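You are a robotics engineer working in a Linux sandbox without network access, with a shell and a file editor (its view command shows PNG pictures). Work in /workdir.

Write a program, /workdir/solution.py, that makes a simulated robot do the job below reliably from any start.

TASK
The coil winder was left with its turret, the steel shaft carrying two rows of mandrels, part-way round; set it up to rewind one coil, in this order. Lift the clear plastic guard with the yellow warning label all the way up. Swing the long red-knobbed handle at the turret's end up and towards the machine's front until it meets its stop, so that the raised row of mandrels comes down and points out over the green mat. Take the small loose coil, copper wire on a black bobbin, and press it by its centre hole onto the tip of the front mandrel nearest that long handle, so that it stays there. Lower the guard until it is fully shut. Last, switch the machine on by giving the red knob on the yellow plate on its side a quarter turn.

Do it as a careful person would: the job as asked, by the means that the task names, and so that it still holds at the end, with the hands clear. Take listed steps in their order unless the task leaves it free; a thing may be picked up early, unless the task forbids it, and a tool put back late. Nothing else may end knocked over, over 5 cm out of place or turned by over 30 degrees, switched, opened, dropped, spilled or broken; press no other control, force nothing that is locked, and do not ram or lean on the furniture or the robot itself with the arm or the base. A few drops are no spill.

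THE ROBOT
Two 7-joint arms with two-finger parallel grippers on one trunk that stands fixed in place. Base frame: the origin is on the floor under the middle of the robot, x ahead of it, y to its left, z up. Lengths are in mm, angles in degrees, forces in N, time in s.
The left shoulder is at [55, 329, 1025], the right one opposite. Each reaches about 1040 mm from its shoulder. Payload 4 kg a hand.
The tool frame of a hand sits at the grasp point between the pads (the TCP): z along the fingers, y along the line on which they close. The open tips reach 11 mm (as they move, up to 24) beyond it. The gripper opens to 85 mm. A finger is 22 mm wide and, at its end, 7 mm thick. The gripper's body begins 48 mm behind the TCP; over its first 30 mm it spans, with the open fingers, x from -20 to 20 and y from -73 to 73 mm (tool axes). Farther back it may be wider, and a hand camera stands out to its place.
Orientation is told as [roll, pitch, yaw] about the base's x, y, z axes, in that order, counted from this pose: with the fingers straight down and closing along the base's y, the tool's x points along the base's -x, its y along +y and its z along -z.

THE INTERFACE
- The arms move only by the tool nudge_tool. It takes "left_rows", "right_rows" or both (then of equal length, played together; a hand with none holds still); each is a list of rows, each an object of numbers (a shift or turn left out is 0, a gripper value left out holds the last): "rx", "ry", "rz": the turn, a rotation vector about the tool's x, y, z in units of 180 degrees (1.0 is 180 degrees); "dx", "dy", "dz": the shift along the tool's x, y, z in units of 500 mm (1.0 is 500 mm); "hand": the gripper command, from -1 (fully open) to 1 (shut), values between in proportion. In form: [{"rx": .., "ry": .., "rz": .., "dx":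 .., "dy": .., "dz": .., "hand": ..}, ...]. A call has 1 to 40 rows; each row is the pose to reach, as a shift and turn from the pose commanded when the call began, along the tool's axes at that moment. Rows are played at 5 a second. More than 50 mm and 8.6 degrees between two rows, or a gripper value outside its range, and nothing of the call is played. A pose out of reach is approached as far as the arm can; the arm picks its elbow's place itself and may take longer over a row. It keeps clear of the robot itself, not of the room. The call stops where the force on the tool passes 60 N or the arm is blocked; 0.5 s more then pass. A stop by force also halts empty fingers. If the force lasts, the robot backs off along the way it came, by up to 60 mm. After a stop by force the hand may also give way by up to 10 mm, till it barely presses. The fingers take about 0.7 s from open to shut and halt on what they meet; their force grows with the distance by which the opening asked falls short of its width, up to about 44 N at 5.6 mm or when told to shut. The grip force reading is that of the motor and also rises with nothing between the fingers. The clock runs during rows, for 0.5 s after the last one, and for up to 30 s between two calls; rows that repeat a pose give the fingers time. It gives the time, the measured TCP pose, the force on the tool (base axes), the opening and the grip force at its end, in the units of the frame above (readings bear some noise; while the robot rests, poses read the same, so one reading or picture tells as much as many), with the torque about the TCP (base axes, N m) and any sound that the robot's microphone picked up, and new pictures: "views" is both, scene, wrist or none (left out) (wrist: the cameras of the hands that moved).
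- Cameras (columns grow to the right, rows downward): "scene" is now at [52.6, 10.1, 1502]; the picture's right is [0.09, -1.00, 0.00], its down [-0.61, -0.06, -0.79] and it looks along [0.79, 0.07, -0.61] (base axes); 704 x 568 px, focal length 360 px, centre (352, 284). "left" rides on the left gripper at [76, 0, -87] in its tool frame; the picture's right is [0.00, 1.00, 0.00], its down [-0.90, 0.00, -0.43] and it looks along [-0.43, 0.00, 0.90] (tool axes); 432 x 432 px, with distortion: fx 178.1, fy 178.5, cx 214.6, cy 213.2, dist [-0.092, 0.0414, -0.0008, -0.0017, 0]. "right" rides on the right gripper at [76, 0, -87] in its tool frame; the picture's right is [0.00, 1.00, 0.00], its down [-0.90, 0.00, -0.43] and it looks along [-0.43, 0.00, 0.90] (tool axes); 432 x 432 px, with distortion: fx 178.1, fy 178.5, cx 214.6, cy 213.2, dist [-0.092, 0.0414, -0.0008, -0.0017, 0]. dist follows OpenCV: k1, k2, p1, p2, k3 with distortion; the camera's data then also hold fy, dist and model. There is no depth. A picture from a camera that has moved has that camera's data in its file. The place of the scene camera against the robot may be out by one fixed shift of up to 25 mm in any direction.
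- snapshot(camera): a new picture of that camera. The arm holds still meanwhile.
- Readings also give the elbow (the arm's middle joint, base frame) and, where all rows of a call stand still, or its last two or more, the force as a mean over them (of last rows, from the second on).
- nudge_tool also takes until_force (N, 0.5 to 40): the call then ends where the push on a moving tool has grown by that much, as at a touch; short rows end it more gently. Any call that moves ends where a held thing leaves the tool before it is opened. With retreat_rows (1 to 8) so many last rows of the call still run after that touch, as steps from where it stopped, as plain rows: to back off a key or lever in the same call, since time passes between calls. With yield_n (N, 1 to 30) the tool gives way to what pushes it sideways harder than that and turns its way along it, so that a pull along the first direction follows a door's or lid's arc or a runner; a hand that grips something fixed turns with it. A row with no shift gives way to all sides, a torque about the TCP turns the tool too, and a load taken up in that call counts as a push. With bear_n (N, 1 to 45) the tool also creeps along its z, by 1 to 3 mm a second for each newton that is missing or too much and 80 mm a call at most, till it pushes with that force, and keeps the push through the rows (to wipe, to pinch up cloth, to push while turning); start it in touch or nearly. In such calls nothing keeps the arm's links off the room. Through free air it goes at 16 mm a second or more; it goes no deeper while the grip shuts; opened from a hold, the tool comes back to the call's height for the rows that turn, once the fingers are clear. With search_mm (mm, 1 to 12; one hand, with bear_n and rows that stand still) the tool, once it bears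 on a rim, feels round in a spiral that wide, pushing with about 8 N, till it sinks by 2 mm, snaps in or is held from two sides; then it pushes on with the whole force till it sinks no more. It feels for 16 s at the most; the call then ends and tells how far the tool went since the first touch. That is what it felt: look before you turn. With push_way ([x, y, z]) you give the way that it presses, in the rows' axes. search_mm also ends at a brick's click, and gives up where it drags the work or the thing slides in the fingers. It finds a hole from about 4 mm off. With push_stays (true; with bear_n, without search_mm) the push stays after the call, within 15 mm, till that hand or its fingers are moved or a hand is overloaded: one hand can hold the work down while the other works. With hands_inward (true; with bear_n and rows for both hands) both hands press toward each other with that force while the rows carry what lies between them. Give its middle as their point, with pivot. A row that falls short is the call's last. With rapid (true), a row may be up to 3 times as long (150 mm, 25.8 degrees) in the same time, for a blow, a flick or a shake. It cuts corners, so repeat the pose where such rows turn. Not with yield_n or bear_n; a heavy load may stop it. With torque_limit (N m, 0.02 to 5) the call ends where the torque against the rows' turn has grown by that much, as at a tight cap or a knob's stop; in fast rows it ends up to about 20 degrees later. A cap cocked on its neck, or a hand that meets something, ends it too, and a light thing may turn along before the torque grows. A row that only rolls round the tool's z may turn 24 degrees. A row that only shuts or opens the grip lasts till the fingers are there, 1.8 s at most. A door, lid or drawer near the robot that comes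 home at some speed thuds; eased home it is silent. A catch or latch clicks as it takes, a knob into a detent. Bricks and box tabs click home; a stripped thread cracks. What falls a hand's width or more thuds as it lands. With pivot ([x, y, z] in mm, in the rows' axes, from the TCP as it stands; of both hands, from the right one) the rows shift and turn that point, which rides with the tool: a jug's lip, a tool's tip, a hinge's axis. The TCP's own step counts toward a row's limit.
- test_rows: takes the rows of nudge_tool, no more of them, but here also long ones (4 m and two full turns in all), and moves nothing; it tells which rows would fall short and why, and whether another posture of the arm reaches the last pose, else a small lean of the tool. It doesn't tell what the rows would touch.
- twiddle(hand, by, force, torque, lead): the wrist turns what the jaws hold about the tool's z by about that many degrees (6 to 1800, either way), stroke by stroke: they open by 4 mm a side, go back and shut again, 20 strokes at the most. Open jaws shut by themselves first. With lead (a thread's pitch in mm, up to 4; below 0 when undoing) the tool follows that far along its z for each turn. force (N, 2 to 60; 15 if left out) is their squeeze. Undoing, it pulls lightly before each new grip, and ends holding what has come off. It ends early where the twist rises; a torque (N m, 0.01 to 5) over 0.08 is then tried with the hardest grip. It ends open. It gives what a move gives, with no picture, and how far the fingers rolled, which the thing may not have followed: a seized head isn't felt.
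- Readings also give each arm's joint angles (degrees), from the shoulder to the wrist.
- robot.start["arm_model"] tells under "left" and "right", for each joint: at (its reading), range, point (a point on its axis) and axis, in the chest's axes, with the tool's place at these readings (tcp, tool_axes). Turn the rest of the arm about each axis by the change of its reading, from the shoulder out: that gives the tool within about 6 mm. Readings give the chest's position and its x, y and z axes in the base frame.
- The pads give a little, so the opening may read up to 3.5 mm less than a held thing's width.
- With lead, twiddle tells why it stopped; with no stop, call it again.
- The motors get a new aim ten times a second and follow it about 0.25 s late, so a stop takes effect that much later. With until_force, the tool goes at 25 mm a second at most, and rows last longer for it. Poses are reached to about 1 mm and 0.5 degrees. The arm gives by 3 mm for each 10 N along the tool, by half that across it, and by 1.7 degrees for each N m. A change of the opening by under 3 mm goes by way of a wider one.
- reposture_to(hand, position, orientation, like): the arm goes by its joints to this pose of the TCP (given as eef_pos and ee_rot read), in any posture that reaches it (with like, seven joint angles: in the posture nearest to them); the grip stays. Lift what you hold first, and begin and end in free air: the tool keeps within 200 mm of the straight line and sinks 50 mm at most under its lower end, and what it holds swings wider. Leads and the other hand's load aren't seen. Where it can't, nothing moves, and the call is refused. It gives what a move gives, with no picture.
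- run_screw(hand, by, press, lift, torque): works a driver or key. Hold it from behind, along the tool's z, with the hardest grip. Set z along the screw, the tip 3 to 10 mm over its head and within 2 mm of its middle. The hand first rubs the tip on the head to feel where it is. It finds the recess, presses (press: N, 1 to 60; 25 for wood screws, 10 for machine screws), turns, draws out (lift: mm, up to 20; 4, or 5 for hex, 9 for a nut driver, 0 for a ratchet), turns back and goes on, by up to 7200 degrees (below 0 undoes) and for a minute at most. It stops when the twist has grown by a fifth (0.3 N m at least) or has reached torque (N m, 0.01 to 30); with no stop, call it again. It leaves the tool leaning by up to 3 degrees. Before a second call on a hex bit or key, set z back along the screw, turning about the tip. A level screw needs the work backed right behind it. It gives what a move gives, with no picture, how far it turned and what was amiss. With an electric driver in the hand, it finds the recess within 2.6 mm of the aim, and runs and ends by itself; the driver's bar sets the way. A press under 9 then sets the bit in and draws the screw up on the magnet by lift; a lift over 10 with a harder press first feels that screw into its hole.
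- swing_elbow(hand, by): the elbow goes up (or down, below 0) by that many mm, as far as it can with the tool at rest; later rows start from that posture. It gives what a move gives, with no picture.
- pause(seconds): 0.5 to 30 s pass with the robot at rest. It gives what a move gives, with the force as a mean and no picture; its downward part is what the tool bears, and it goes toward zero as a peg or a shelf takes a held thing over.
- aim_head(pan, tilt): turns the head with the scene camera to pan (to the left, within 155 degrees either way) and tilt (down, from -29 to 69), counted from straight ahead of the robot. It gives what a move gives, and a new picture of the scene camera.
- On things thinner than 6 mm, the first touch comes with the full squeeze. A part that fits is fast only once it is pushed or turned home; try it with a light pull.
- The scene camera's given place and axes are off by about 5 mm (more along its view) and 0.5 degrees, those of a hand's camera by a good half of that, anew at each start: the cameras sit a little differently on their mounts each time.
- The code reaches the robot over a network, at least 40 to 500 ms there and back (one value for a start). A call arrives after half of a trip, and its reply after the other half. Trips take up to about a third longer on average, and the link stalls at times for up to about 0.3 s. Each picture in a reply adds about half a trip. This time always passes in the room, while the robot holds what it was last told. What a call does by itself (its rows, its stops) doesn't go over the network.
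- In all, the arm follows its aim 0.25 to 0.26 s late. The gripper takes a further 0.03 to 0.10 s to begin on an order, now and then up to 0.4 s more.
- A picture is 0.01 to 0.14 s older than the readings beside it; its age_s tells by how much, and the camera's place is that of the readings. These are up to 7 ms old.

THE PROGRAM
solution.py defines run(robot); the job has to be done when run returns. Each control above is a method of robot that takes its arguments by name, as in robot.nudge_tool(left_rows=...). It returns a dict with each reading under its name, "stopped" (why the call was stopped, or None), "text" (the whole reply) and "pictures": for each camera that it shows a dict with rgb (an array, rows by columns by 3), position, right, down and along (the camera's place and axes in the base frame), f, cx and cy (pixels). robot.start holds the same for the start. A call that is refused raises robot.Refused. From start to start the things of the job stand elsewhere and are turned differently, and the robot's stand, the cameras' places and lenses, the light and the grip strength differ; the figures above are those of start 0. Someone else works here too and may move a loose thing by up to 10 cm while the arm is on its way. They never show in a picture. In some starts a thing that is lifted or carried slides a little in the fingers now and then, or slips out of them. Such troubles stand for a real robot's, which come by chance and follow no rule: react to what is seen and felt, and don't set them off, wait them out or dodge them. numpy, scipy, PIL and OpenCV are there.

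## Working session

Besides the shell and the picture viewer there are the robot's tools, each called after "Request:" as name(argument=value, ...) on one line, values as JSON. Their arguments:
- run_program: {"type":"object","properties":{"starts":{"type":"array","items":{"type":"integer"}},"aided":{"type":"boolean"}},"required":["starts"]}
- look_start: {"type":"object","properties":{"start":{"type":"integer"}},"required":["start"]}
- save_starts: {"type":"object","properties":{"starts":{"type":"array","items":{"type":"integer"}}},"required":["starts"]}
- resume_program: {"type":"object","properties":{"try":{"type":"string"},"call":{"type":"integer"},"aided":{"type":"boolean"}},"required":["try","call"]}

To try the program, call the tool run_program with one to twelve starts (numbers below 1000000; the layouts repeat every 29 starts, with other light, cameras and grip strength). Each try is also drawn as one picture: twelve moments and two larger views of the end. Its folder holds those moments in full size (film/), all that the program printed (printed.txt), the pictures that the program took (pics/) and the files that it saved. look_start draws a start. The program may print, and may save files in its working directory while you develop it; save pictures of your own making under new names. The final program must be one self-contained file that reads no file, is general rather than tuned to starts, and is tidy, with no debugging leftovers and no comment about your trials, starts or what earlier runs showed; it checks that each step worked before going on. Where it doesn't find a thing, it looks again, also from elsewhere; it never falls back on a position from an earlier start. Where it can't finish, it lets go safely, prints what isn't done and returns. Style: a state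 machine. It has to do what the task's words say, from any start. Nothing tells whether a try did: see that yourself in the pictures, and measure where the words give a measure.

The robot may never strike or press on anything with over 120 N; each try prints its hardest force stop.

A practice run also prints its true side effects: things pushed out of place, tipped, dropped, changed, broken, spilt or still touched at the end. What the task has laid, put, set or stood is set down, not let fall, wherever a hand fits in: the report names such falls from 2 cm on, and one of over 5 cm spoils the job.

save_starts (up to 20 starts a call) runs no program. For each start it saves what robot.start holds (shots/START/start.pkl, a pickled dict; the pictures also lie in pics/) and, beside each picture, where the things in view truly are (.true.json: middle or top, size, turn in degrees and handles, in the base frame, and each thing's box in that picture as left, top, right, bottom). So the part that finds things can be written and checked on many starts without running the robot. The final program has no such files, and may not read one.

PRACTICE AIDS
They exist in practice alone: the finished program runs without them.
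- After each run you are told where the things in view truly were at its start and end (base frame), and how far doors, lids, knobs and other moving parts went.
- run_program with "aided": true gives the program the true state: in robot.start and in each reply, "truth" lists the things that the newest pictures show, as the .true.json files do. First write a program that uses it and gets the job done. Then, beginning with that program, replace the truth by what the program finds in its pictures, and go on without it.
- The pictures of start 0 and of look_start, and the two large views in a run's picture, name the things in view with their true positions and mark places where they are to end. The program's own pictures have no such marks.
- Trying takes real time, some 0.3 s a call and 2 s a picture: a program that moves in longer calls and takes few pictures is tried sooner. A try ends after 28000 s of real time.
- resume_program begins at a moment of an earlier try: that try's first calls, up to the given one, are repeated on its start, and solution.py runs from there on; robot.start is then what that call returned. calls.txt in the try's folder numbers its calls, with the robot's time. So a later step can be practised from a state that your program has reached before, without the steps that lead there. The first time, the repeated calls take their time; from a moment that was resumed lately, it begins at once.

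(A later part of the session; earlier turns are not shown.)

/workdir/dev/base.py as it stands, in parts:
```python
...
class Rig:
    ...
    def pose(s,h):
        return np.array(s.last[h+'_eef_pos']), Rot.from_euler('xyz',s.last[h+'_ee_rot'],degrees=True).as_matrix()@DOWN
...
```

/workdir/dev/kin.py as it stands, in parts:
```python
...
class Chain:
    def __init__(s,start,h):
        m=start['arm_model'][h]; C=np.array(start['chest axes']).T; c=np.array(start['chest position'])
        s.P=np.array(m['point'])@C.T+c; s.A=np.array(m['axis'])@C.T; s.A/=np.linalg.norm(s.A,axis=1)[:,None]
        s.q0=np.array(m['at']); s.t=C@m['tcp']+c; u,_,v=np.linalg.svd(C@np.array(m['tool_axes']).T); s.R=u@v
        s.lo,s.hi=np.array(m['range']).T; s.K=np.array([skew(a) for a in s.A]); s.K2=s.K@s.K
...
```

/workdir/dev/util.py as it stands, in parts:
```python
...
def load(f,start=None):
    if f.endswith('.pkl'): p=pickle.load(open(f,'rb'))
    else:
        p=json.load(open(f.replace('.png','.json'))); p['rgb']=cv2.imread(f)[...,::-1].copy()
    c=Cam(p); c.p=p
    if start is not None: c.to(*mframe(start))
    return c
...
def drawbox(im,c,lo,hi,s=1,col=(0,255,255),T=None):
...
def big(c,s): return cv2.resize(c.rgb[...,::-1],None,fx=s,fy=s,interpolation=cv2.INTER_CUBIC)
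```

```bash
cd /workdir; mkdir -p src; cat > src/a_head.py <<'E'
"""Sets up the coil winder: guard up, turret round, coil on, guard down, switch on.

Lengths are in mm, angles in degrees and forces in N. Once the machine is found, all poses are in the
machine's frame: X along the turret's shaft away from the long handle, Y towards the green mat, Z up,
with the origin on the floor under the middle of the shaft.
"""
import itertools
import warnings
from collections import namedtuple

import cv2
import numpy as np
from scipy import ndimage
from scipy.optimize import least_squares, minimize
from scipy.spatial.transform import Rotation

X, Y, Z = np.eye(3)
SIDES = ("left", "right")

# The hand
FINGERS_DOWN = np.diag([-1.0, 1.0, -1.0])
FULL_OPENING = 85.0
LENS = np.array([76.0, 0.0, -87.0])
LENS_TILT = 25.6

# The machine's dimensions
BENCH_Z, MAT_Z = 710.0, 800.0
SHAFT = np.array([0.0, 0.0, 972.0])
BALL = np.array([-441.0, -89.0, 975.0])
BALL_RADIUS = 16.0
TURRET_SWING = 80.0
HINGE = np.array([0.0, -294.0, 1122.0])
BOW = np.array([-100.0, -174.0, 1124.0])
GUARD_SWING = 100.0
PLATE = np.array([-327.0, -309.0, 945.0])
PLATE_SIDE = 48.0
BLADE = np.array([-345.0, -309.0, 945.0])
PIN_TIP = np.array([-226.0, 118.0, 941.0])


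# ---------------------------------------------------------------- geometry

Pose = namedtuple("Pose", "p R")


def vec(*values):
    return np.array(values, float)


def unit(v):
    return np.asarray(v, float) / np.linalg.norm(v, axis=-1, keepdims=True)


def turn(axis, degrees):
    return Rotation.from_rotvec(unit(axis) * np.radians(degrees)).as_matrix()


def axes(z, x):
    """The rotation with this z axis and an x axis as near to `x` as it can be."""
    z = unit(z)
    x = unit(x - z * (x @ z))
    return np.column_stack([x, np.cross(z, x), z])


def swung(point, pivot, degrees):
    """A point of a part that has turned about an axis along X through `pivot`."""
    return (point - pivot) @ turn(X, degrees).T + pivot


def backed(pose, distance):
    return Pose(pose.p - distance * pose.R[:, 2], pose.R)


def shifted(pose, shift):
    return Pose(pose.p + shift, pose.R)


def looking(eye, target, up):
    """The tool pose that puts its camera at `eye`, aimed at `target`, with `up` at the picture's top."""
    R = axes(target - eye, up) @ turn(Y, LENS_TILT)
    return Pose(eye - R @ LENS, R)


def between(start, end, step, angle):
    """Evenly spaced poses from just after `start` to `end`."""
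    twist = Rotation.from_matrix(start.R.T @ end.R).as_rotvec()
    count = max(np.linalg.norm(end.p - start.p) / step, np.degrees(np.linalg.norm(twist)) / angle, 1)
    parts = np.linspace(0, 1, int(np.ceil(count)) + 1)[1:]
    return [Pose(start.p + s * (end.p - start.p), start.R @ Rotation.from_rotvec(s * twist).as_matrix())
            for s in parts]


def wrapped(degrees, period=360.0):
    return (degrees + period / 2) % period - period / 2

E
cat > src/b_plan.py <<'E'

# ---------------------------------------------------------------- the arms and the room

class Chain:
    """Kinematics of one arm in the base frame, for arrays of postures."""

    def __init__(self, start, side):
        model = start["arm_model"][side]
        chest, origin = np.array(start["chest axes"]).T, np.array(start["chest position"])
        self.points = np.array(model["point"]) @ chest.T + origin
        self.axes = unit(np.array(model["axis"]) @ chest.T)
        self.tcp = chest @ model["tcp"] + origin
        self.tool = Rotation.from_matrix(chest @ np.array(model["tool_axes"]).T).as_matrix()
        self.at = np.array(model["at"])
        self.low, self.high = np.array(model["range"]).T
        self.cross = np.array([np.cross(np.eye(3), axis) for axis in self.axes])

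    def forward(self, q):
        """The tool's pose, and a point on and the direction of each joint's axis."""
        angle = np.radians(q - self.at)[..., None, None]
        turns = np.eye(3) + np.sin(angle) * self.cross + (1 - np.cos(angle)) * (self.cross @ self.cross)
        R, t = np.broadcast_to(np.eye(3), q.shape[:-1] + (3, 3)), 0.0
        points, directions = np.empty((2,) + q.shape + (3,))
        for i in range(7):
            points[..., i, :] = R @ self.points[i] + t
            directions[..., i, :] = R @ self.axes[i]
            R = R @ turns[..., i, :, :]
            t = points[..., i, :] - R @ self.points[i]
        return Pose(R @ self.tcp + t, R @ self.tool), points, directions

    def inverse(self, q, goal, rounds):
        """Moves the postures `q` towards `goal` by least joint motion; also gives the miss in mm."""
        lever = 300.0
        for left in range(rounds, -1, -1):
            tool, points, directions = self.forward(q)
            twist = Rotation.from_matrix(goal.R @ tool.R.transpose(0, 2, 1)).as_rotvec()
            miss = np.concatenate([(goal.p - tool.p) / lever, twist], -1)
            if left:
                J = np.concatenate([np.cross(directions, tool.p[:, None] - points) / lever, directions], -1)
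                step = (J @ np.linalg.solve(J.transpose(0, 2, 1) @ J + 1e-3 * np.eye(6), miss[..., None]))[..., 0]
                step /= np.maximum(1, np.abs(step).max(-1, keepdims=True) / 0.6)
                q = np.clip(q + np.degrees(step), self.low, self.high)
        return q, np.linalg.norm(miss, axis=-1) * lever

    def slack(self, q):
        """How far the posture is from the joints' ends and from a straight elbow."""
        return np.minimum(np.minimum(q - self.low, self.high - q).min(-1), q[..., 3] - 15)

    def balls(self, q, opening):
        """Spheres that cover the arm: upper arm, forearm, hand, and last the four of the fingers."""
        tool, points, _ = self.forward(q)
        shoulder, elbow, wrist = points[..., 1, :], points[..., 3, :], points[..., 5, :]
        arm = [shoulder + s * (elbow - shoulder) for s in np.linspace(0, 1, 7)]
        arm += [elbow + s * (wrist - elbow) for s in np.linspace(0, 1, 6)[1:]]
        half = opening / 2
        hand = np.array(
            [(0, 0, -255, 48), (0, 0, -205, 45), (0, 0, -160, 44), (0, 0, -120, 42), (0, 0, -85, 34),
             (81, 0, -97, 18), (55, 0, -112, 14), (56, 25, -153, 22), (56, -25, -153, 22), (-47, 0, -106, 19)]
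            + [(0, s * (26 + half * 0.65), -62, 22) for s in (-1, 1)]
            + [(0, s * (half + 14), -32, 17) for s in (-1, 1)]
            + [(0, s * (half + 2), z, 12) for z in (-6, 11 - half / 4) for s in (-1, 1)], float)
        centres = tool.p[..., None, :] + hand[:, :3] @ np.swapaxes(tool.R, -1, -2)
        radii = np.concatenate([[62, 58, 54, 52, 52, 56, 62, 54, 50, 50, 52, 58], hand[:, 3]])
        return np.concatenate([np.stack(arm, -2), centres], -2), radii


def box_distance(points, boxes):
    """Distance of each point from the nearest of some boxes, given as (x0, x1, y0, y1, z0, z1)."""
    boxes = np.asarray(boxes, np.float32)
    points = points.astype(np.float32)
    total = 0
    for i in range(3):
        along = points[..., i, None]
        total = total + np.maximum(np.maximum(boxes[:, 2 * i] - along, along - boxes[:, 2 * i + 1]), 0) ** 2
    return np.sqrt(total.min(-1))


TRUNK = [(-130, 170, -462, 462, 0, 742), (-75, -25, -25, 25, 740, 1450), (-130, 85, -110, 110, 1430, 1600)]
FIXTURES = [
    (-420, 800, -890, 605, 0, BENCH_Z),             # bench
    (-2500, 800, -1500, -880, 0, 2500),             # wall
    (-2500, -1080, -890, -400, 0, 1000),            # cabinet
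    (-400, -340, -890, -820, 700, 990),             # plug
    (-315, 305, -250, 217, BENCH_Z, MAT_Z),         # mat on its stand
    (-290, 290, -250, 110, MAT_Z, 850),             # empty bobbins
    (-90, 10, 200, 275, BENCH_Z, 810),              # tape
    (-335, -285, -165, 72, BENCH_Z, 900),           # turret's pedestal
    (-335, -285, -75, 50, 900, 1012),
    (-345, -300, -46, 46, 926, 1018),               # hub
    (-367, -340, -24, 24, 948, 996),
    (-300, 400, -55, 55, 915, 1025),                # shaft
    (-323, 330, -582, -243, BENCH_Z, 1106),         # housing
    (-356, -320, -334, -284, 920, 970),             # switch
    (-217, -183, -316, -235, 1100, 1136),           # guard's hinge
    (-233, 285, -530, -514, 1100, 1240),            # tensioners
    (-243, 292, -567, -481, 1234, 1316),
    (-231, 280, -490, -330, 1312, 1356),
    (330, 700, -300, 300, BENCH_Z, 1200),           # control panel
]
GUARD = [(-340, 385, -246, -92, 1085, 1093), (-340, -332, -246, -92, 975, 1093),
         (-212, -188, -250, -180, 1093, 1102), (-212, -188, -290, -228, 1093, 1133)]
BOW_BOX = [(-150, -50, -179, -169, 1093, 1129)]
MANDRELS = [(-250, 300, 0, 100, 922, 975), (-250, 300, -100, 0, 969, 1022), (-232, 280, 100, 119, 936, 946)]
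HUB = np.array([-360.0, -10.0, 972.0])

Setting = namedtuple("Setting", "guard turret")
"""How far the guard is up, and how far the turret is from its front stop."""


def room_distance(points, setting, holding):
    """Distance of points from the machine and the furniture, less the part that the hand is `holding`."""
    guard = GUARD + (BOW_BOX if holding != "bow" else [])
    distance = np.minimum(box_distance(points, FIXTURES), box_distance(swung(points, HINGE, -setting.guard), guard))
    distance = np.minimum(distance, box_distance(swung(points, SHAFT, -setting.turret), MANDRELS))
    if holding != "ball":
        hub, ball = swung(np.array([HUB, BALL]), SHAFT, setting.turret - TURRET_SWING)
        along = np.clip((points - hub) @ (ball - hub) / np.sum((ball - hub) ** 2), 0, 1)[..., None]
        distance = np.minimum(distance, np.linalg.norm(points - hub - along * (ball - hub), axis=-1) - BALL_RADIUS)
    return distance

E
cat > dev/plan0.py <<'E'
import pickle,json,time
exec(open('/workdir/src/a_head.py').read());exec(open('/workdir/src/b_plan.py').read())
np.set_printoptions(precision=0,suppress=True,linewidth=170)
def mframe(start):
    t=json.load(open(f'/workdir/shots/{start%29}/pics/000_scene.true.json'))['things']
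    g=[x for x in t if x['name']=='turret handle'][0]; a=unit(g['axis'])
    return Pose(np.array(g['pivot'])*[1,1,0],np.column_stack([a,np.cross(Z,a),Z]))
STANDS=[0,1,2,11,5,15,10,13]
class S:
    def __init__(s,n):
        d=pickle.load(open(f'/workdir/shots/{n}/start.pkl','rb')); s.ch={h:Chain(d,h) for h in SIDES}; s.F=mframe(n)
    def clear(s,h,q,setting,opening,holding,fingers=False):
        c,r=s.ch[h].balls(q,opening)
        d=room_distance((c-s.F.p)@s.F.R,setting,holding)-r
        if not fingers: d=d[:,:-4]
        room=d.min(-1)
        o=s.ch['left' if h=='right' else 'right'].points[0]; m=s.ch[h].points[0]
        own=box_distance(c,TRUNK+[(o[0]-45,o[0]+45,o[1]-45,o[1]+45,740,1080)])-r
        own2=box_distance(c[:,8:],[(m[0]-42,m[0]+42,m[1]-42,m[1]+42,740,1080)])-r[8:]
        own3=(np.linalg.norm(c[:,13:,None]-c[:,None,:6],axis=-1)-r[13:,None]-r[:6]).min((-1,-2))
        return room,np.minimum(np.minimum(own.min(-1),own2.min(-1)),own3)
    def best(s,h,path,opening,holding,n=80):
        ch=s.ch[h]; rng=np.random.default_rng(0); q=rng.uniform(ch.low,ch.high,(n,7))*.8
        B=lambda P:Pose(s.F.p+s.F.R@P.p,s.F.R@P.R)
        q,e=ch.inverse(q,B(path[0][0]),25); q=q[e<1]
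        if not len(q): return None
        q0=q; room=np.full(len(q),999.); own=room.copy(); sl=room.copy(); jump=np.zeros(len(q))
        for P,st in path:
            qn,e=ch.inverse(q,B(P),3); jump=np.maximum(jump,np.abs(qn-q).max(-1)); q=qn
            a,b=s.clear(h,q,st,opening,holding); room=np.minimum(room,a); own=np.minimum(own,b); sl=np.minimum(sl,np.where(e<1,ch.slack(q),-50))
        sc=np.minimum(np.minimum(room,own-10),np.minimum(sl,35-jump)); i=sc.argmax()
        return sc[i],room[i],own[i],sl[i],jump[i],q0[i]
E
cat > dev/p1.py <<'E'
exec(open('/workdir/dev/plan0.py').read())
SS={n:S(n) for n in STANDS}
for al in (30,37,45,52):
 for cam in (1,-1):
  for f0,f1 in ((0,100),(0,70),(10,60),(-10,60),(0,50)):
    R0=axes(vec(np.cos(np.radians(al)),0,-np.sin(np.radians(al))),Z*cam)
    arc=[(Pose(swung(BOW-[10,0,0],HINGE,t),turn(X,f0+(f1-f0)*t/100)@R0),Setting(t,80)) for t in np.linspace(0,100,16)]
    arc=[(backed(P,6),s) for P,s in arc]
    path=[(backed(arc[0][0],d),arc[0][1]) for d in (50,25)]+arc+[(backed(arc[-1][0],d),arc[-1][1]) for d in (20,40)]
    r=[SS[n].best('right',path,30,'bow') for n in STANDS]
    print(al,cam,f0,f1,np.array([x[0] if x else -99 for x in r]),np.array([x[1] if x else -99 for x in r]))
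E
time python3 dev/p1.py
```

```text
30 1 0 100 [-22. -22. -22. -22. -22. -22. -22. -22.] [-22. -22. -22. -22. -22. -22. -22. -22.]
30 1 0 70 [-22. -22. -22. -22. -22. -22. -22. -22.] [-22. -22. -22. -22. -22. -22. -22. -22.]
30 1 10 60 [-22. -22. -22. -22. -22. -22. -22. -22.] [-22. -22. -22. -22. -22. -22. -22. -22.]
30 1 -10 60 [-22. -22. -22. -22. -22. -22. -22. -22.] [-22. -22. -22. -22. -22. -22. -22. -22.]
30 1 0 50 [-22. -22. -22. -22. -22. -22. -22. -22.] [-22. -22. -22. -22. -22. -22. -22. -22.]
30 -1 0 100 [-6. -6. -6. -6. -6. -6. -6. -6.] [-6. -6. -6. -6. -6. -6. -6. -6.]
30 -1 0 70 [-12. -12. -12. -12. -12. -12. -12. -12.] [-12. -12. -12. -12. -12. -12. -12. -12.]
30 -1 10 60 [-15. -15. -15. -15. -15. -15. -15. -15.] [-15. -15. -15. -15. -15. -15. -15. -15.]
30 -1 -10 60 [-17. -17. -17. -17. -17. -17. -17. -17.] [-17. -17. -17. -17. -17. -17. -17. -17.]
30 -1 0 50 [-20. -20. -20. -20. -20. -20. -20. -20.] [-20. -20. -20. -20. -20. -20. -20. -20.]
37 1 0 100 [-22. -22. -22. -22. -22. -22. -22. -22.] [-22. -22. -22. -22. -22. -22. -22. -22.]
37 1 0 70 [-27. -27. -27. -27. -27. -27. -27. -27.] [-27. -27. -27. -27. -27. -27. -27. -27.]
37 1 10 60 [-31. -31. -31. -31. -31. -31. -31. -31.] [-31. -31. -31. -31. -31. -31. -31. -31.]
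37 1 -10 60 [-32. -32. -32. -32. -32. -32. -32. -32.] [-32. -32. -32. -32. -32. -32. -32. -32.]
37 1 0 50 [-32. -32. -32. -32. -32. -32. -32. -32.] [-32. -32. -32. -32. -32. -32. -32. -32.]
37 -1 0 100 [-6. -6. -6. -6. -6. -6. -6. -6.] [-6. -6. -6. -6. -6. -6. -6. -6.]
37 -1 0 70 [-27. -27. -27. -27. -27. -27. -27. -27.] [-27. -27. -27. -27. -27. -27. -27. -27.]
37 -1 10 60 [-31. -31. -31. -31. -31. -31. -31. -31.] [-31. -31. -31. -31. -31. -31. -31. -31.]
37 -1 -10 60 [-32. -32. -32. -32. -32. -32. -32. -32.] [-32. -32. -32. -32. -32. -32. -32. -32.]
37 -1 0 50 [-32. -32. -32. -32. -32. -32. -32. -32.] [-32. -32. -32. -32. -32. -32. -32. -32.]
45 1 0 100 [-22. -22. -22. -22. -22. -22. -22. -22.] [-22. -22. -22. -22. -22. -22. -22. -22.]
45 1 0 70 [-44. -44. -44. -44. -44. -44. -44. -44.] [-44. -44. -44. -44. -44. -44. -44. -44.]
45 1 10 60 [-44. -44. -44. -44. -44. -44. -44. -44.] [-44. -44. -44. -44. -44. -44. -44. -44.]
45 1 -10 60 [-44. -44. -44. -44. -44. -44. -44. -44.] [-44. -44. -44. -44. -44. -44. -44. -44.]
45 1 0 50 [-44. -44. -44. -44. -44. -44. -44. -44.] [-44. -44. -44. -44. -44. -44. -44. -44.]
45 -1 0 100 [-19. -19. -19. -19. -19. -19. -19. -19.] [-19. -19. -19. -19. -19. -19. -19. -19.]
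45 -1 0 70 [-44. -44. -44. -44. -44. -44. -44. -44.] [-44. -44. -44. -44. -44. -44. -44. -44.]
45 -1 10 60 [-44. -44. -44. -44. -44. -44. -44. -44.] [-44. -44. -44. -44. -44. -44. -44. -44.]
45 -1 -10 60 [-44. -44. -44. -44. -44. -44. -44. -44.] [-44. -44. -44. -44. -44. -44. -44. -44.]
45 -1 0 50 [-44. -44. -44. -44. -44. -44. -44. -44.] [-44. -44. -44. -44. -44. -44. -44. -44.]
52 1 0 100 [-36. -36. -36. -36. -36. -99. -36. -36.] [-36. -36. -36. -36. -36. -99. -36. -36.]
52 1 0 70 [-44. -44. -44. -44. -44. -99. -44. -44.] [-44. -44. -44. -44. -44. -99. -44. -44.]
52 1 10 60 [-44. -44. -44. -44. -44. -44. -44. -44.] [-44. -44. -44. -44. -44. -44. -44. -44.]
52 1 -10 60 [-44. -44. -44. -44. -44. -99. -44. -44.] [-44. -44. -44. -44. -44. -99. -44. -44.]
52 1 0 50 [-44. -44. -44. -44. -44. -99. -44. -44.] [-44. -44. -44. -44. -44. -99. -44. -44.]
52 -1 0 100 [-36. -36. -36. -36. -36. -50. -36. -36.] [-36. -36. -36. -36. -36. -30. -36. -36.]
52 -1 0 70 [-44. -44. -44. -44. -44. -50. -44. -44.] [-44. -44. -44. -44. -44. -34. -44. -44.]
52 -1 10 60 [-44. -44. -44. -44. -44. -44. -44. -44.] [-44. -44. -44. -44. -44. -44. -44. -44.]
52 -1 -10 60 [-44. -44. -44. -50. -44. -99. -44. -44.] [-44. -44. -44. -44. -44. -99. -44. -44.]
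52 -1 0 50 [-44. -44. -44. -44. -44. -50. -44. -44.] [-44. -44. -44. -44. -44. -42. -44. -44.]
real	0m26.167s
user	0m25.104s
sys	0m0.170s
```

```bash
cd /workdir; cat > dev/ov.py <<'E'
exec(open('dev/util.py').read())
ns={}; exec(open('/workdir/src/a_head.py').read()+open('/workdir/src/b_plan.py').read(),ns)
ims=[]
for f,box in (('runs/004_start0/p_guard.pkl',(0,40,260,300)),('runs/005_start0/p_h.pkl',(172,100,432,360)),('runs/005_start0/p_c.pkl',(60,130,320,390)),('shots/0/pics/000_scene.png',(320,60,704,444))):
    c=load(f,0); s=750/(box[2]-box[0]); im=big(c,s)
    for b in ns['FIXTURES'][7:18]: drawbox(im,c,b[::2],b[1::2],s)
    for b in ns['GUARD']+ns['BOW_BOX']: drawbox(im,c,b[::2],b[1::2],s,(0,0,255))
    ims.append(cv2.resize(im[int(box[1]*s):int(box[3]*s),int(box[0]*s):int(box[2]*s)],(750,750)))
cv2.imwrite('v/a.png',np.vstack([np.hstack(ims[:2]),np.hstack(ims[2:])]))
E
python3 dev/ov.py
```

```text
(no output)
```

View /workdir/v/a.png

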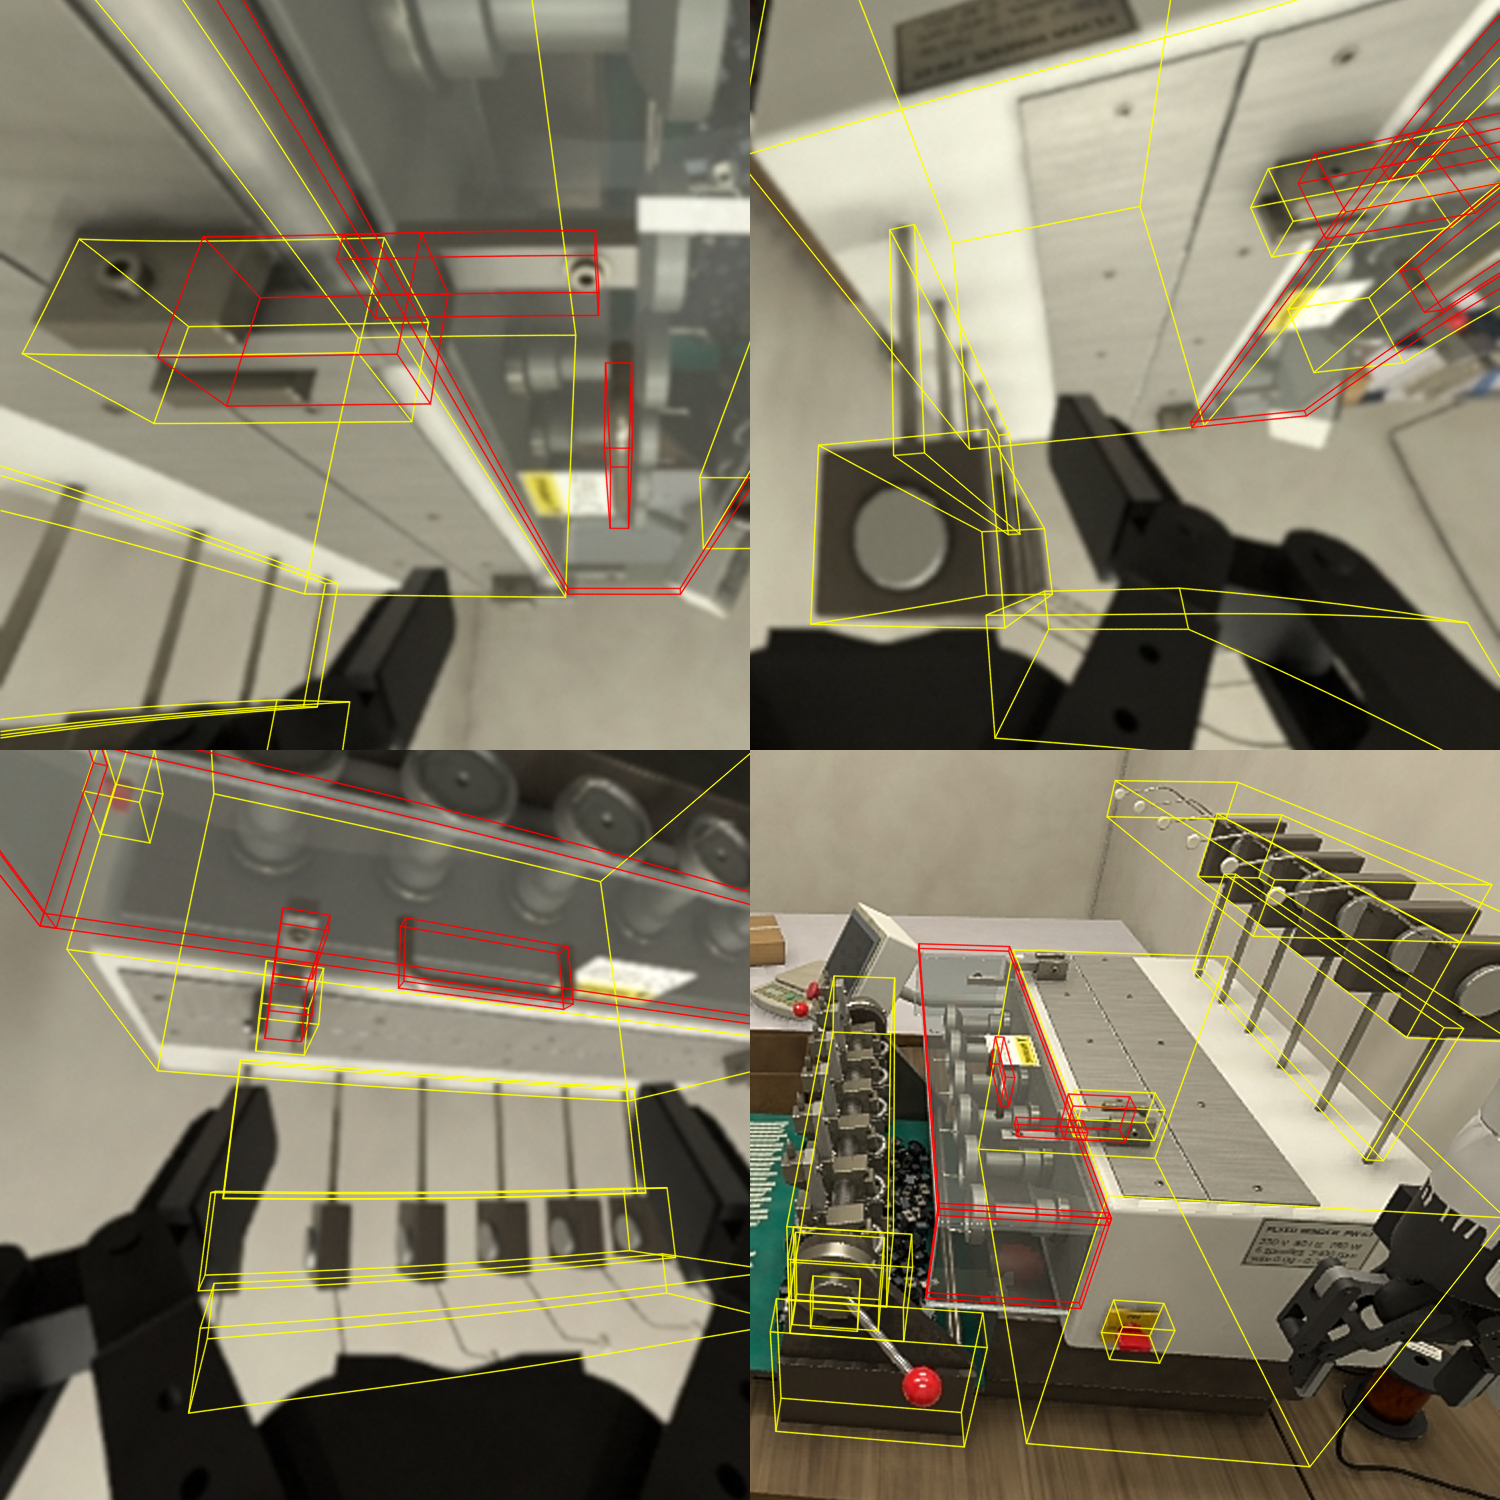

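```bash
cd /workdir; cat > dev/p2.py <<'E'
exec(open('/workdir/dev/plan0.py').read())
s=S(0); ch=s.ch['right']
def handballs(op):
    q=ch.at[None]; c,r=ch.balls(q,op); T=ch.forward(q)[0]
    return ((c[0]-T.p[0])@T.R[0])[11:],r[11:]
res=[]
hb,r=handballs(26)
for gx in (-100,-115,-130,-140):
 for al in (15,20,25,30,35,40):
  for cam in (1,-1):
   for f0 in (-20,-10,0,10):
    for f1 in (70,80,90,100,110):
     for back in (6,12):
      R0=axes(vec(np.cos(np.radians(al)),0,-np.sin(np.radians(al))),Z*cam)
      D=[]
      for t in (0,25,50,75,100):
        P=backed(Pose(swung(vec(gx,-174,1124),HINGE,t),turn(X,f0+(f1-f0)*t/100)@R0),back)
        D.append((room_distance(P.p+hb@P.R.T,Setting(t,80),'bow')-r)[:-4])
      D=np.array(D); k=np.unravel_index(D.argmin(),D.shape)
      res.append((round(float(D.min()),1),gx,al,cam,f0,f1,back,int(k[0]),hb[k[1]].round()))
res.sort(key=lambda x:-x[0])
for gx in (-100,-115,-130,-140):
  for cam in (1,-1):
    for x in [x for x in res if x[1]==gx and x[3]==cam][:4]: print(x)
    print('rigid',[x for x in res if x[1]==gx and x[3]==cam and x[5]-x[4]==100][0])
E
time python3 dev/p2.py
```

```text
(8.6, -100, 25, 1, 0, 110, 6, 2, array([  56.,  -25., -153.]))
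(6.5, -100, 25, 1, -10, 110, 6, 3, array([  56.,  -25., -153.]))
(6.2, -100, 25, 1, 0, 110, 12, 2, array([  56.,  -25., -153.]))
(6.0, -100, 25, 1, -10, 110, 12, 3, array([  56.,  -25., -153.]))
rigid (5.3, -100, 25, 1, 10, 110, 6, 2, array([  56.,  -25., -153.]))
(9.2, -100, 35, -1, 10, 110, 12, 0, array([ 81.,   0., -97.]))
(7.6, -100, 35, -1, 0, 110, 12, 2, array([   0.,   -0., -160.]))
(7.6, -100, 35, -1, 10, 100, 12, 2, array([   0.,   -0., -160.]))
(6.8, -100, 35, -1, -20, 110, 12, 2, array([   0.,   -0., -160.]))
rigid (9.2, -100, 35, -1, 10, 110, 12, 0, array([ 81.,   0., -97.]))
(4.7, -115, 30, 1, -10, 110, 6, 3, array([  56.,  -25., -153.]))
(4.2, -115, 30, 1, -10, 110, 12, 3, array([  56.,  -25., -153.]))
(3.9, -115, 20, 1, 0, 100, 6, 0, array([  0.,  34., -62.]))
(3.7, -115, 20, 1, -10, 100, 12, 4, array([  0.,  34., -62.]))
rigid (3.9, -115, 20, 1, 0, 100, 6, 0, array([  0.,  34., -62.]))
(9.2, -115, 35, -1, -20, 110, 12, 3, array([ 81.,   0., -97.]))
(9.2, -115, 35, -1, -10, 110, 12, 2, array([ 81.,   0., -97.]))
(9.2, -115, 35, -1, 0, 100, 12, 0, array([ 81.,   0., -97.]))
(9.2, -115, 35, -1, 0, 110, 12, 0, array([ 81.,   0., -97.]))
rigid (9.2, -115, 35, -1, 0, 100, 12, 0, array([ 81.,   0., -97.]))
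(7.6, -130, 20, 1, -10, 90, 12, 3, array([ 81.,   0., -97.]))
(7.6, -130, 25, 1, 0, 100, 12, 0, array([  0.,  34., -62.]))
(6.3, -130, 25, 1, -10, 100, 12, 3, array([  56.,  -25., -153.]))
(6.2, -130, 20, 1, -10, 90, 6, 0, array([ -47.,   -0., -106.]))
rigid (7.6, -130, 20, 1, -10, 90, 12, 3, array([ 81.,   0., -97.]))
(10.0, -130, 40, -1, 10, 110, 12, 2, array([   0.,   -0., -160.]))
(9.3, -130, 40, -1, 10, 110, 6, 0, array([  0., -34., -62.]))
(9.2, -130, 35, -1, -10, 100, 12, 4, array([ 81.,   0., -97.]))
(9.2, -130, 35, -1, 0, 100, 12, 0, array([ 81.,   0., -97.]))
rigid (10.0, -130, 40, -1, 10, 110, 12, 2, array([   0.,   -0., -160.]))
(7.6, -140, 20, 1, -10, 90, 12, 3, array([ 81.,   0., -97.]))
(7.6, -140, 25, 1, -20, 100, 12, 4, array([  0.,  34., -62.]))
(7.6, -140, 25, 1, -10, 100, 12, 4, array([  0.,  34., -62.]))
(7.6, -140, 25, 1, 0, 90, 12, 0, array([  0.,  34., -62.]))
rigid (7.6, -140, 20, 1, -10, 90, 12, 3, array([ 81.,   0., -97.]))
(12.0, -140, 40, -1, 0, 110, 12, 4, array([  0., -34., -62.]))
(12.0, -140, 40, -1, 10, 100, 12, 0, array([  0., -34., -62.]))
(12.0, -140, 40, -1, 10, 110, 12, 0, array([  0., -34., -62.]))
(11.9, -140, 40, -1, -20, 110, 12, 2, array([   0.,   -0., -160.]))
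rigid (12.0, -140, 40, -1, 10, 110, 12, 0, array([  0., -34., -62.]))
real	0m2.978s
user	0m2.605s
sys	0m0.092s
```

```bash
cd /workdir; cat > dev/p3.py <<'E'
exec(open('/workdir/dev/plan0.py').read())
SS={n:S(n) for n in STANDS}
def row(tag,h,path,op,hold):
    r=[SS[n].best(h,path,op,hold,60) for n in STANDS]
    print(tag,h,np.array([x[0] if x else -99 for x in r]),'sl',np.array([x[3] if x else -99 for x in r]),'own',np.array([x[2] if x else -99 for x in r]))
al=38
R0=axes(vec(np.cos(np.radians(al)),0,-np.sin(np.radians(al))),-Z)
arc=[(backed(Pose(swung(vec(-137,-174,1124),HINGE,t),turn(X,t)@R0),8),Setting(t,80)) for t in np.linspace(0,100,16)]
path=[(backed(arc[0][0],d),arc[0][1]) for d in (50,25)]+arc+[(backed(arc[-1][0],d),arc[-1][1]) for d in (25,50)]
for h in SIDES: row('guard',h,path,26,'bow')
for az in (0,90,180,270):
  for be in (0,20,35,45,55,62):
    if be==0 and az>90: continue
    for flip in (1,-1):
        side=turn(X,az)@Y; z=X*np.cos(np.radians(be))-side*np.sin(np.radians(be))
        R0=axes(z,side*flip)
        arc=[(backed(Pose(BLADE,turn(X,t)@R0),12),Setting(0,0)) for t in np.linspace(0,90,13)]
        path=[(backed(arc[0][0],d),arc[0][1]) for d in (40,20)]+arc+[(backed(arc[-1][0],d),arc[-1][1]) for d in (20,40)]
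        for h in SIDES: row(f'sw az{az} be{be} flip{flip}',h,path,25 if az in(0,180) else 45,None)
E
time python3 dev/p3.py | awk '{print}' | grep -v "\[-[0-9. ]*-[0-9. ]*-[0-9. ]*-[0-9. ]*-[0-9. ]*-[0-9. ]*-[0-9. ]*-[0-9.]*\] sl"
```

```text
guard right [7. 7. 7. 7. 7. 7. 7. 7.] sl [11. 26. 11. 23. 17. 26. 17. 24.] own [ 40.  80. 123.  85. 105. 101.  81. 138.]
sw az0 be0 flip1 left [ 16.  16.  16.  16.  16.  16. -68. -36.] sl [17. 21. 42. 17. 43. 48.  9. 20.] own [ 31.  81.  49.  93.  60.  78. -58. -26.]
sw az0 be0 flip1 right [-99. -99. -99. -99. -99.   3. -99. -99.] sl [-99. -99. -99. -99. -99.   3. -99. -99.] own [-99. -99. -99. -99. -99.  15. -99. -99.]
sw az0 be0 flip-1 left [ 16.  16.  16.  16.  16.  16. -68. -36.] sl [40. 42. 40. 44. 41. 45. 38. 10.] own [ 31.  79.  49.  93.  68.  88. -58. -26.]
sw az0 be0 flip-1 right [-99. -99. -99. -99. -99.   1. -99. -99.] sl [-99. -99. -99. -99. -99.   1. -99. -99.] own [-99. -99. -99. -99. -99. 123. -99. -99.]
sw az0 be20 flip1 left [ 13.  13.  13.  13.  13.  13. -68. -68.] sl [27. 35. 23. 31. 20. 28.  5. 11.] own [ 53. 102.  67. 113.  98. 123. -58. -58.]
sw az0 be20 flip1 right [-50. -50. -50. -34. -50.   4. -99. -99.] sl [-50. -50. -50.   0. -50.   4. -99. -99.] own [120.  15.  41. -24. 126. 141. -99. -99.]
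sw az0 be20 flip-1 left [ 13.  13.  13.  13.  13.  13. -68. -68.] sl [31. 41. 21. 42. 24. 36.  4. 16.] own [ 53.  99.  67. 105.  98.  50. -58. -58.]
sw az0 be20 flip-1 right [-50. -50. -50. -35. -50.   5. -99. -99.] sl [-50. -50. -50.   0. -50.   5. -99. -99.] own [-16.  29. -33. -25. 127. 141. -99. -99.]
sw az0 be35 flip1 left [  8.   8.   8.   8.   8.   8. -38. -66.] sl [ 35.  32.  31.  30.  18.  27.  21. -50.] own [108. 112.  67. 166. 136. 163. -28. -56.]
sw az0 be35 flip1 right [  1.   8.   4.   8.   8.   8. -50. -99.] sl [  1.   9.   4.  12.   8.  16. -50. -99.] own [116. 161. 126.  35. 147.  37.  25. -99.]
sw az0 be35 flip-1 left [ -8.   8. -10.   8. -12.   8. -38. -58.] sl [ 38.  33.  32.  35.  24.  27.   0. -50.] own [  2.  51.   0.  45.  -2.  38. -28. -48.]
sw az0 be35 flip-1 right [  1.   8.   4.   8.   8.   8. -50. -99.] sl [  1.   9.   4.  10.   8.  13. -50. -99.] own [115. 161. 126.  44. 148.  30.   8. -99.]
sw az0 be45 flip1 left [  4.   4.   4.   4.   4.   4.   4. -50.] sl [ 31.  21.  26.  33.  22.  18.  16. -50.] own [ 22.  66.  22.  76. 106. 187.  14. -21.]
sw az0 be45 flip1 right [  4.   4.   4.   4.   4.   4. -50. -99.] sl [ 11.  19.   6.  21.   5.  25. -50. -99.] own [ 87.  35. 178.  24. 183.  19. -13. -99.]
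sw az0 be45 flip-1 left [  4.   4.   4.   4.   4.   4.   0. -50.] sl [ 31.   8.  26.  33.  20.  26.  19. -50.] own [ 28.  18.  51.  76.  33.  28.  10. -36.]
sw az0 be45 flip-1 right [  4.   4.   4.   4.   4.   4. -50. -99.] sl [ 10.  18.  12.  10.   7.   9. -50. -99.] own [ 22.  51.  19.  20. 167.  23. -22. -99.]
sw az0 be55 flip-1 left [  0.   0.   0.   0.   0.   0. -50. -50.] sl [ 18.   0.  27.  29.  15.  21. -50. -50.] own [ 77. 113.  47.  84.  63.  70.  31.  12.]
sw az0 be55 flip-1 right [  0.   0.   0.   0.   0.   0. -50. -50.] sl [ 22.   1.  17.  20.  11.   8. -50. -50.] own [ 54.  46. 144. 158.  19.  58. -19.   9.]
sw az0 be62 flip-1 left [ -9. -50.  -9.  -9.  -9.  -9. -50. -50.] sl [  2. -50.  21.  14.  25.  30. -50. -50.] own [137. 171. 135. 181. 130. 165.  44. -10.]
sw az0 be62 flip-1 right [ -9.  -9.  -9.  -9.  -9.  -9. -21. -50.] sl [ 12.   6.   8.   7.   0.   2.   1. -50.] own [ 43.   5.  15.  11. 160. 173. -11.  15.]
sw az90 be0 flip1 left [ 16.  16.  16.  16.  16.  16. -68. -36.] sl [19. 28. 17. 21. 26. 17. 15. 10.] own [ 31.  29.  49.  93.  83. 119. -58. -26.]
sw az90 be0 flip1 right [-99. -99. -99. -99. -99.   3. -99. -99.] sl [-99. -99. -99. -99. -99.   3. -99. -99.] own [-99. -99. -99. -99. -99.  23. -99. -99.]
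sw az90 be0 flip-1 left [ 16.  16.  16.  16.  16.  16. -68. -36.] sl [17. 19. 25. 16. 22. 23. 12.  6.] own [ 31.  81.  49.  93.  83. 119. -58. -26.]
sw az90 be0 flip-1 right [-99. -99. -99. -99. -99.   3. -99. -99.] sl [-99. -99. -99. -99. -99.   3. -99. -99.] own [-99. -99. -99. -99. -99.  74. -99. -99.]
sw az90 be20 flip1 left [-50. -50.  14.  14.  14.  14. -68. -55.] sl [-50. -50.  15.  14.  26.  26. -50. -50.] own [ 23.  59.  27.  35.  49.  98. -58. -45.]
sw az90 be20 flip-1 left [-50. -50.  14.  14.  14.  14. -68. -62.] sl [-50. -50.  21.  14.  28.  28.   5. -50.] own [-28.  71.  34.  34.  47.  96. -58. -52.]
sw az90 be35 flip1 right [  1.   9.   0.   8. -50.   5. -99. -99.] sl [  1.   9.   0.   8. -50.   5. -99. -99.] own [115. 161. 110. 157.  33. 133. -99. -99.]
sw az90 be35 flip-1 right [  1.   8.   0.   6. -50.   6. -99. -99.] sl [  1.   8.   0.   6. -50.   6. -99. -99.] own [115. 139. 110. 122. 119. 115. -99. -99.]
sw az90 be45 flip1 right [  7.   7.   7.   7.   0.   7. -99. -99.] sl [  9.  18.   7.  13.   0.  10. -99. -99.] own [ 74. 125.  36. 159.  93.  33. -99. -99.]
sw az90 be45 flip-1 right [  7.   7.   7.   7.   2.   7. -99. -99.] sl [ 11.  20.   7.  12.   2.  13. -99. -99.] own [174. 193.  41.  55. 100.  33. -99. -99.]
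sw az90 be55 flip1 right [  0.   0.   0.   0.   0.   0. -99. -50.] sl [  7.  13.   7.  10.   2.  24. -99. -50.] own [139. 161. 138. 148. 100.  21. -99.  74.]
sw az90 be55 flip-1 right [  4.   4.   4.   4.   4.   4. -99. -50.] sl [  5.  17.   9.  18.  15.  25. -99. -50.] own [ 30.  61. 143. 180. 191. 221. -99.  29.]
sw az90 be62 flip-1 right [3. 3. 3. 3. 3. 3. 1. 3.] sl [ 8. 14. 13. 14.  6.  4.  1.  3.] own [ 95.  66. 160.  36.  40.  41.  55.  75.]
sw az180 be20 flip1 left [-99. -99.  13.  13.  13.  13. -58. -99.] sl [-99. -99.  21.  13.  25.  28. -50. -99.] own [-99. -99.  33.  66.  33.  66. -48. -99.]
sw az180 be20 flip-1 left [-99. -99.  13.  13.  13.  13. -61. -99.] sl [-99. -99.  21.  14.  30.  34. -50. -99.] own [-99. -99.  33.  66.  33.  66. -51. -99.]
sw az180 be35 flip1 right [  2.   8. -50.   6. -99.   3. -99. -68.] sl [  2.   8. -50.   6. -99.   3. -99. -50.] own [ 31.  81.  42.  81. -99.  81. -99. -58.]
sw az180 be35 flip-1 right [  3.   3. -50.   2. -99.   2. -99. -68.] sl [  3.   3. -50.   2. -99.   2. -99. -50.] own [ 31.  81.  42.  81. -99.  81. -99. -58.]
sw az180 be45 flip1 right [  2.   4.   0.   4. -50.   3. -68. -68.] sl [  2.   6.   0.   5. -50.   3. -50.   1.] own [ 71. 117.  72. 121.  72. 121. -58. -58.]
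sw az180 be45 flip-1 right [  2. -50. -50. -50. -50. -50. -68. -68.] sl [  2. -50. -50. -50. -50. -50. -50. -50.] own [ 72. -30.  83. -33.  85. 121. -58. -58.]
sw az180 be55 flip1 right [  0.   0.   0.   0.   0.   0. -68. -64.] sl [  2.   5.   1.   3.   0.   1. -50. -50.] own [ 95. 116.  99. 122. 108. 129. -58. -54.]
sw az180 be62 flip-1 right [ -2. -50. -50. -50. -50. -50. -66. -50.] sl [  1. -50. -50. -50. -50. -50. -50. -50.] own [ 94.  29. -20.  37. -11. 101. -56. -36.]
sw az270 be20 flip1 left [ 14.  14.  14.  14.  14.  14. -68. -68.] sl [22. 25. 19. 21. 14. 16. 19. -6.] own [ 33.  66.  33.  66.  33.  66. -58. -58.]
sw az270 be20 flip1 right [  2.   8.   7.  13.  10.  14. -99. -99.] sl [  2.   8.   7.  13.  10.  16. -99. -99.] own [ 34.  30.  33.  58.  33.  32. -99. -99.]
sw az270 be20 flip-1 left [ 14.  14.  14.  14.  14.  14. -68. -68.] sl [16. 20. 22. 16. 15. 18. 10. -6.] own [ 33.  66.  27.  66.  33.  66. -58. -58.]
sw az270 be20 flip-1 right [  1.   7.   7.  13.  11.  14. -99. -99.] sl [  1.   7.   7.  13.  11.  14. -99. -99.] own [ 33.  66.  33.  66.  33.  57. -99. -99.]
sw az270 be35 flip1 left [ 10.  10.  10.  10.  10.  10. -68. -99.] sl [ 20.  10.  12.  14.  16.  12.   6. -99.] own [ 27.  73.  31.  79.  31.  35. -58. -99.]
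sw az270 be35 flip1 right [ 10.  10.  10.  10.  10.  10. -99. -68.] sl [ 15.  15.  14.  14.  12.  14. -99. -50.] own [ 31.  81.  31.  81.  31.  81. -99. -58.]
sw az270 be35 flip-1 left [ 10.  10.  10.  10.  10.  10. -68. -99.] sl [ 22.  10.  20.  13.  12.  13.   0. -99.] own [ 24.  74.  24.  80.  29.  59. -58. -99.]
sw az270 be35 flip-1 right [ 10.  10.  10.  10.  10.  10. -99. -68.] sl [ 12.  15.  14.  14.  20.  13. -99. -50.] own [ 31.  80.  31.  81.  24.  24. -99. -58.]
sw az270 be45 flip1 left [ -2. -99.   7.   7.   6.   7. -99. -99.] sl [ -2. -99.   7.  15.   6.   9. -99. -99.] own [ 42. -99.  21.  83.  53.  92. -99. -99.]
sw az270 be45 flip1 right [  7.   7.   7.   7.   7.   7. -99. -68.] sl [ 12.  12.   9.  10.   7.   9. -99. -50.] own [ 66. 108.  63. 106.  60. 100. -99. -58.]
sw az270 be45 flip-1 left [ -3. -99.   7.   7.   7.   7. -99. -99.] sl [ -3. -99.   8.  16.  10.   7. -99. -99.] own [ 33. -99.  52.  73.  46. 121. -99. -99.]
sw az270 be45 flip-1 right [  7.   7.   7.   7.   7.   7. -99. -68.] sl [ 10.  12.   9.   9.  16.   7. -99. -50.] own [ 53.  92.  63. 107.  35. 104. -99. -58.]
sw az270 be55 flip1 right [ -1.  -1.  -1.  -1.  -1.  -1. -99. -68.] sl [  5.   6.   3.   5.   1.   4. -99. -50.] own [ 90. 116.  89. 117.  83. 114. -99. -58.]
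sw az270 be55 flip-1 left [-99. -99.   1. -99.   4.   4. -99. -99.] sl [-99. -99.   1. -99.   8.   9. -99. -99.] own [-99. -99.  39. -99.  49.  86. -99. -99.]
sw az270 be55 flip-1 right [  4.   4.   4.   4.   4.   4. -99. -68.] sl [  8.   9.   6.   6.  11.   5. -99. -50.] own [ 70. 104.  75. 111.  36. 110. -99. -58.]
sw az270 be62 flip-1 right [ -1.  -1.  -1.  -1.  -1.  -1. -99. -68.] sl [  6.   6.   3.   4.   1.   2. -99. -50.] own [ 72.  99.  77.  41.  81. 109. -99. -58.]
real	0m38.249s
user	0m35.059s
sys	0m0.136s
```

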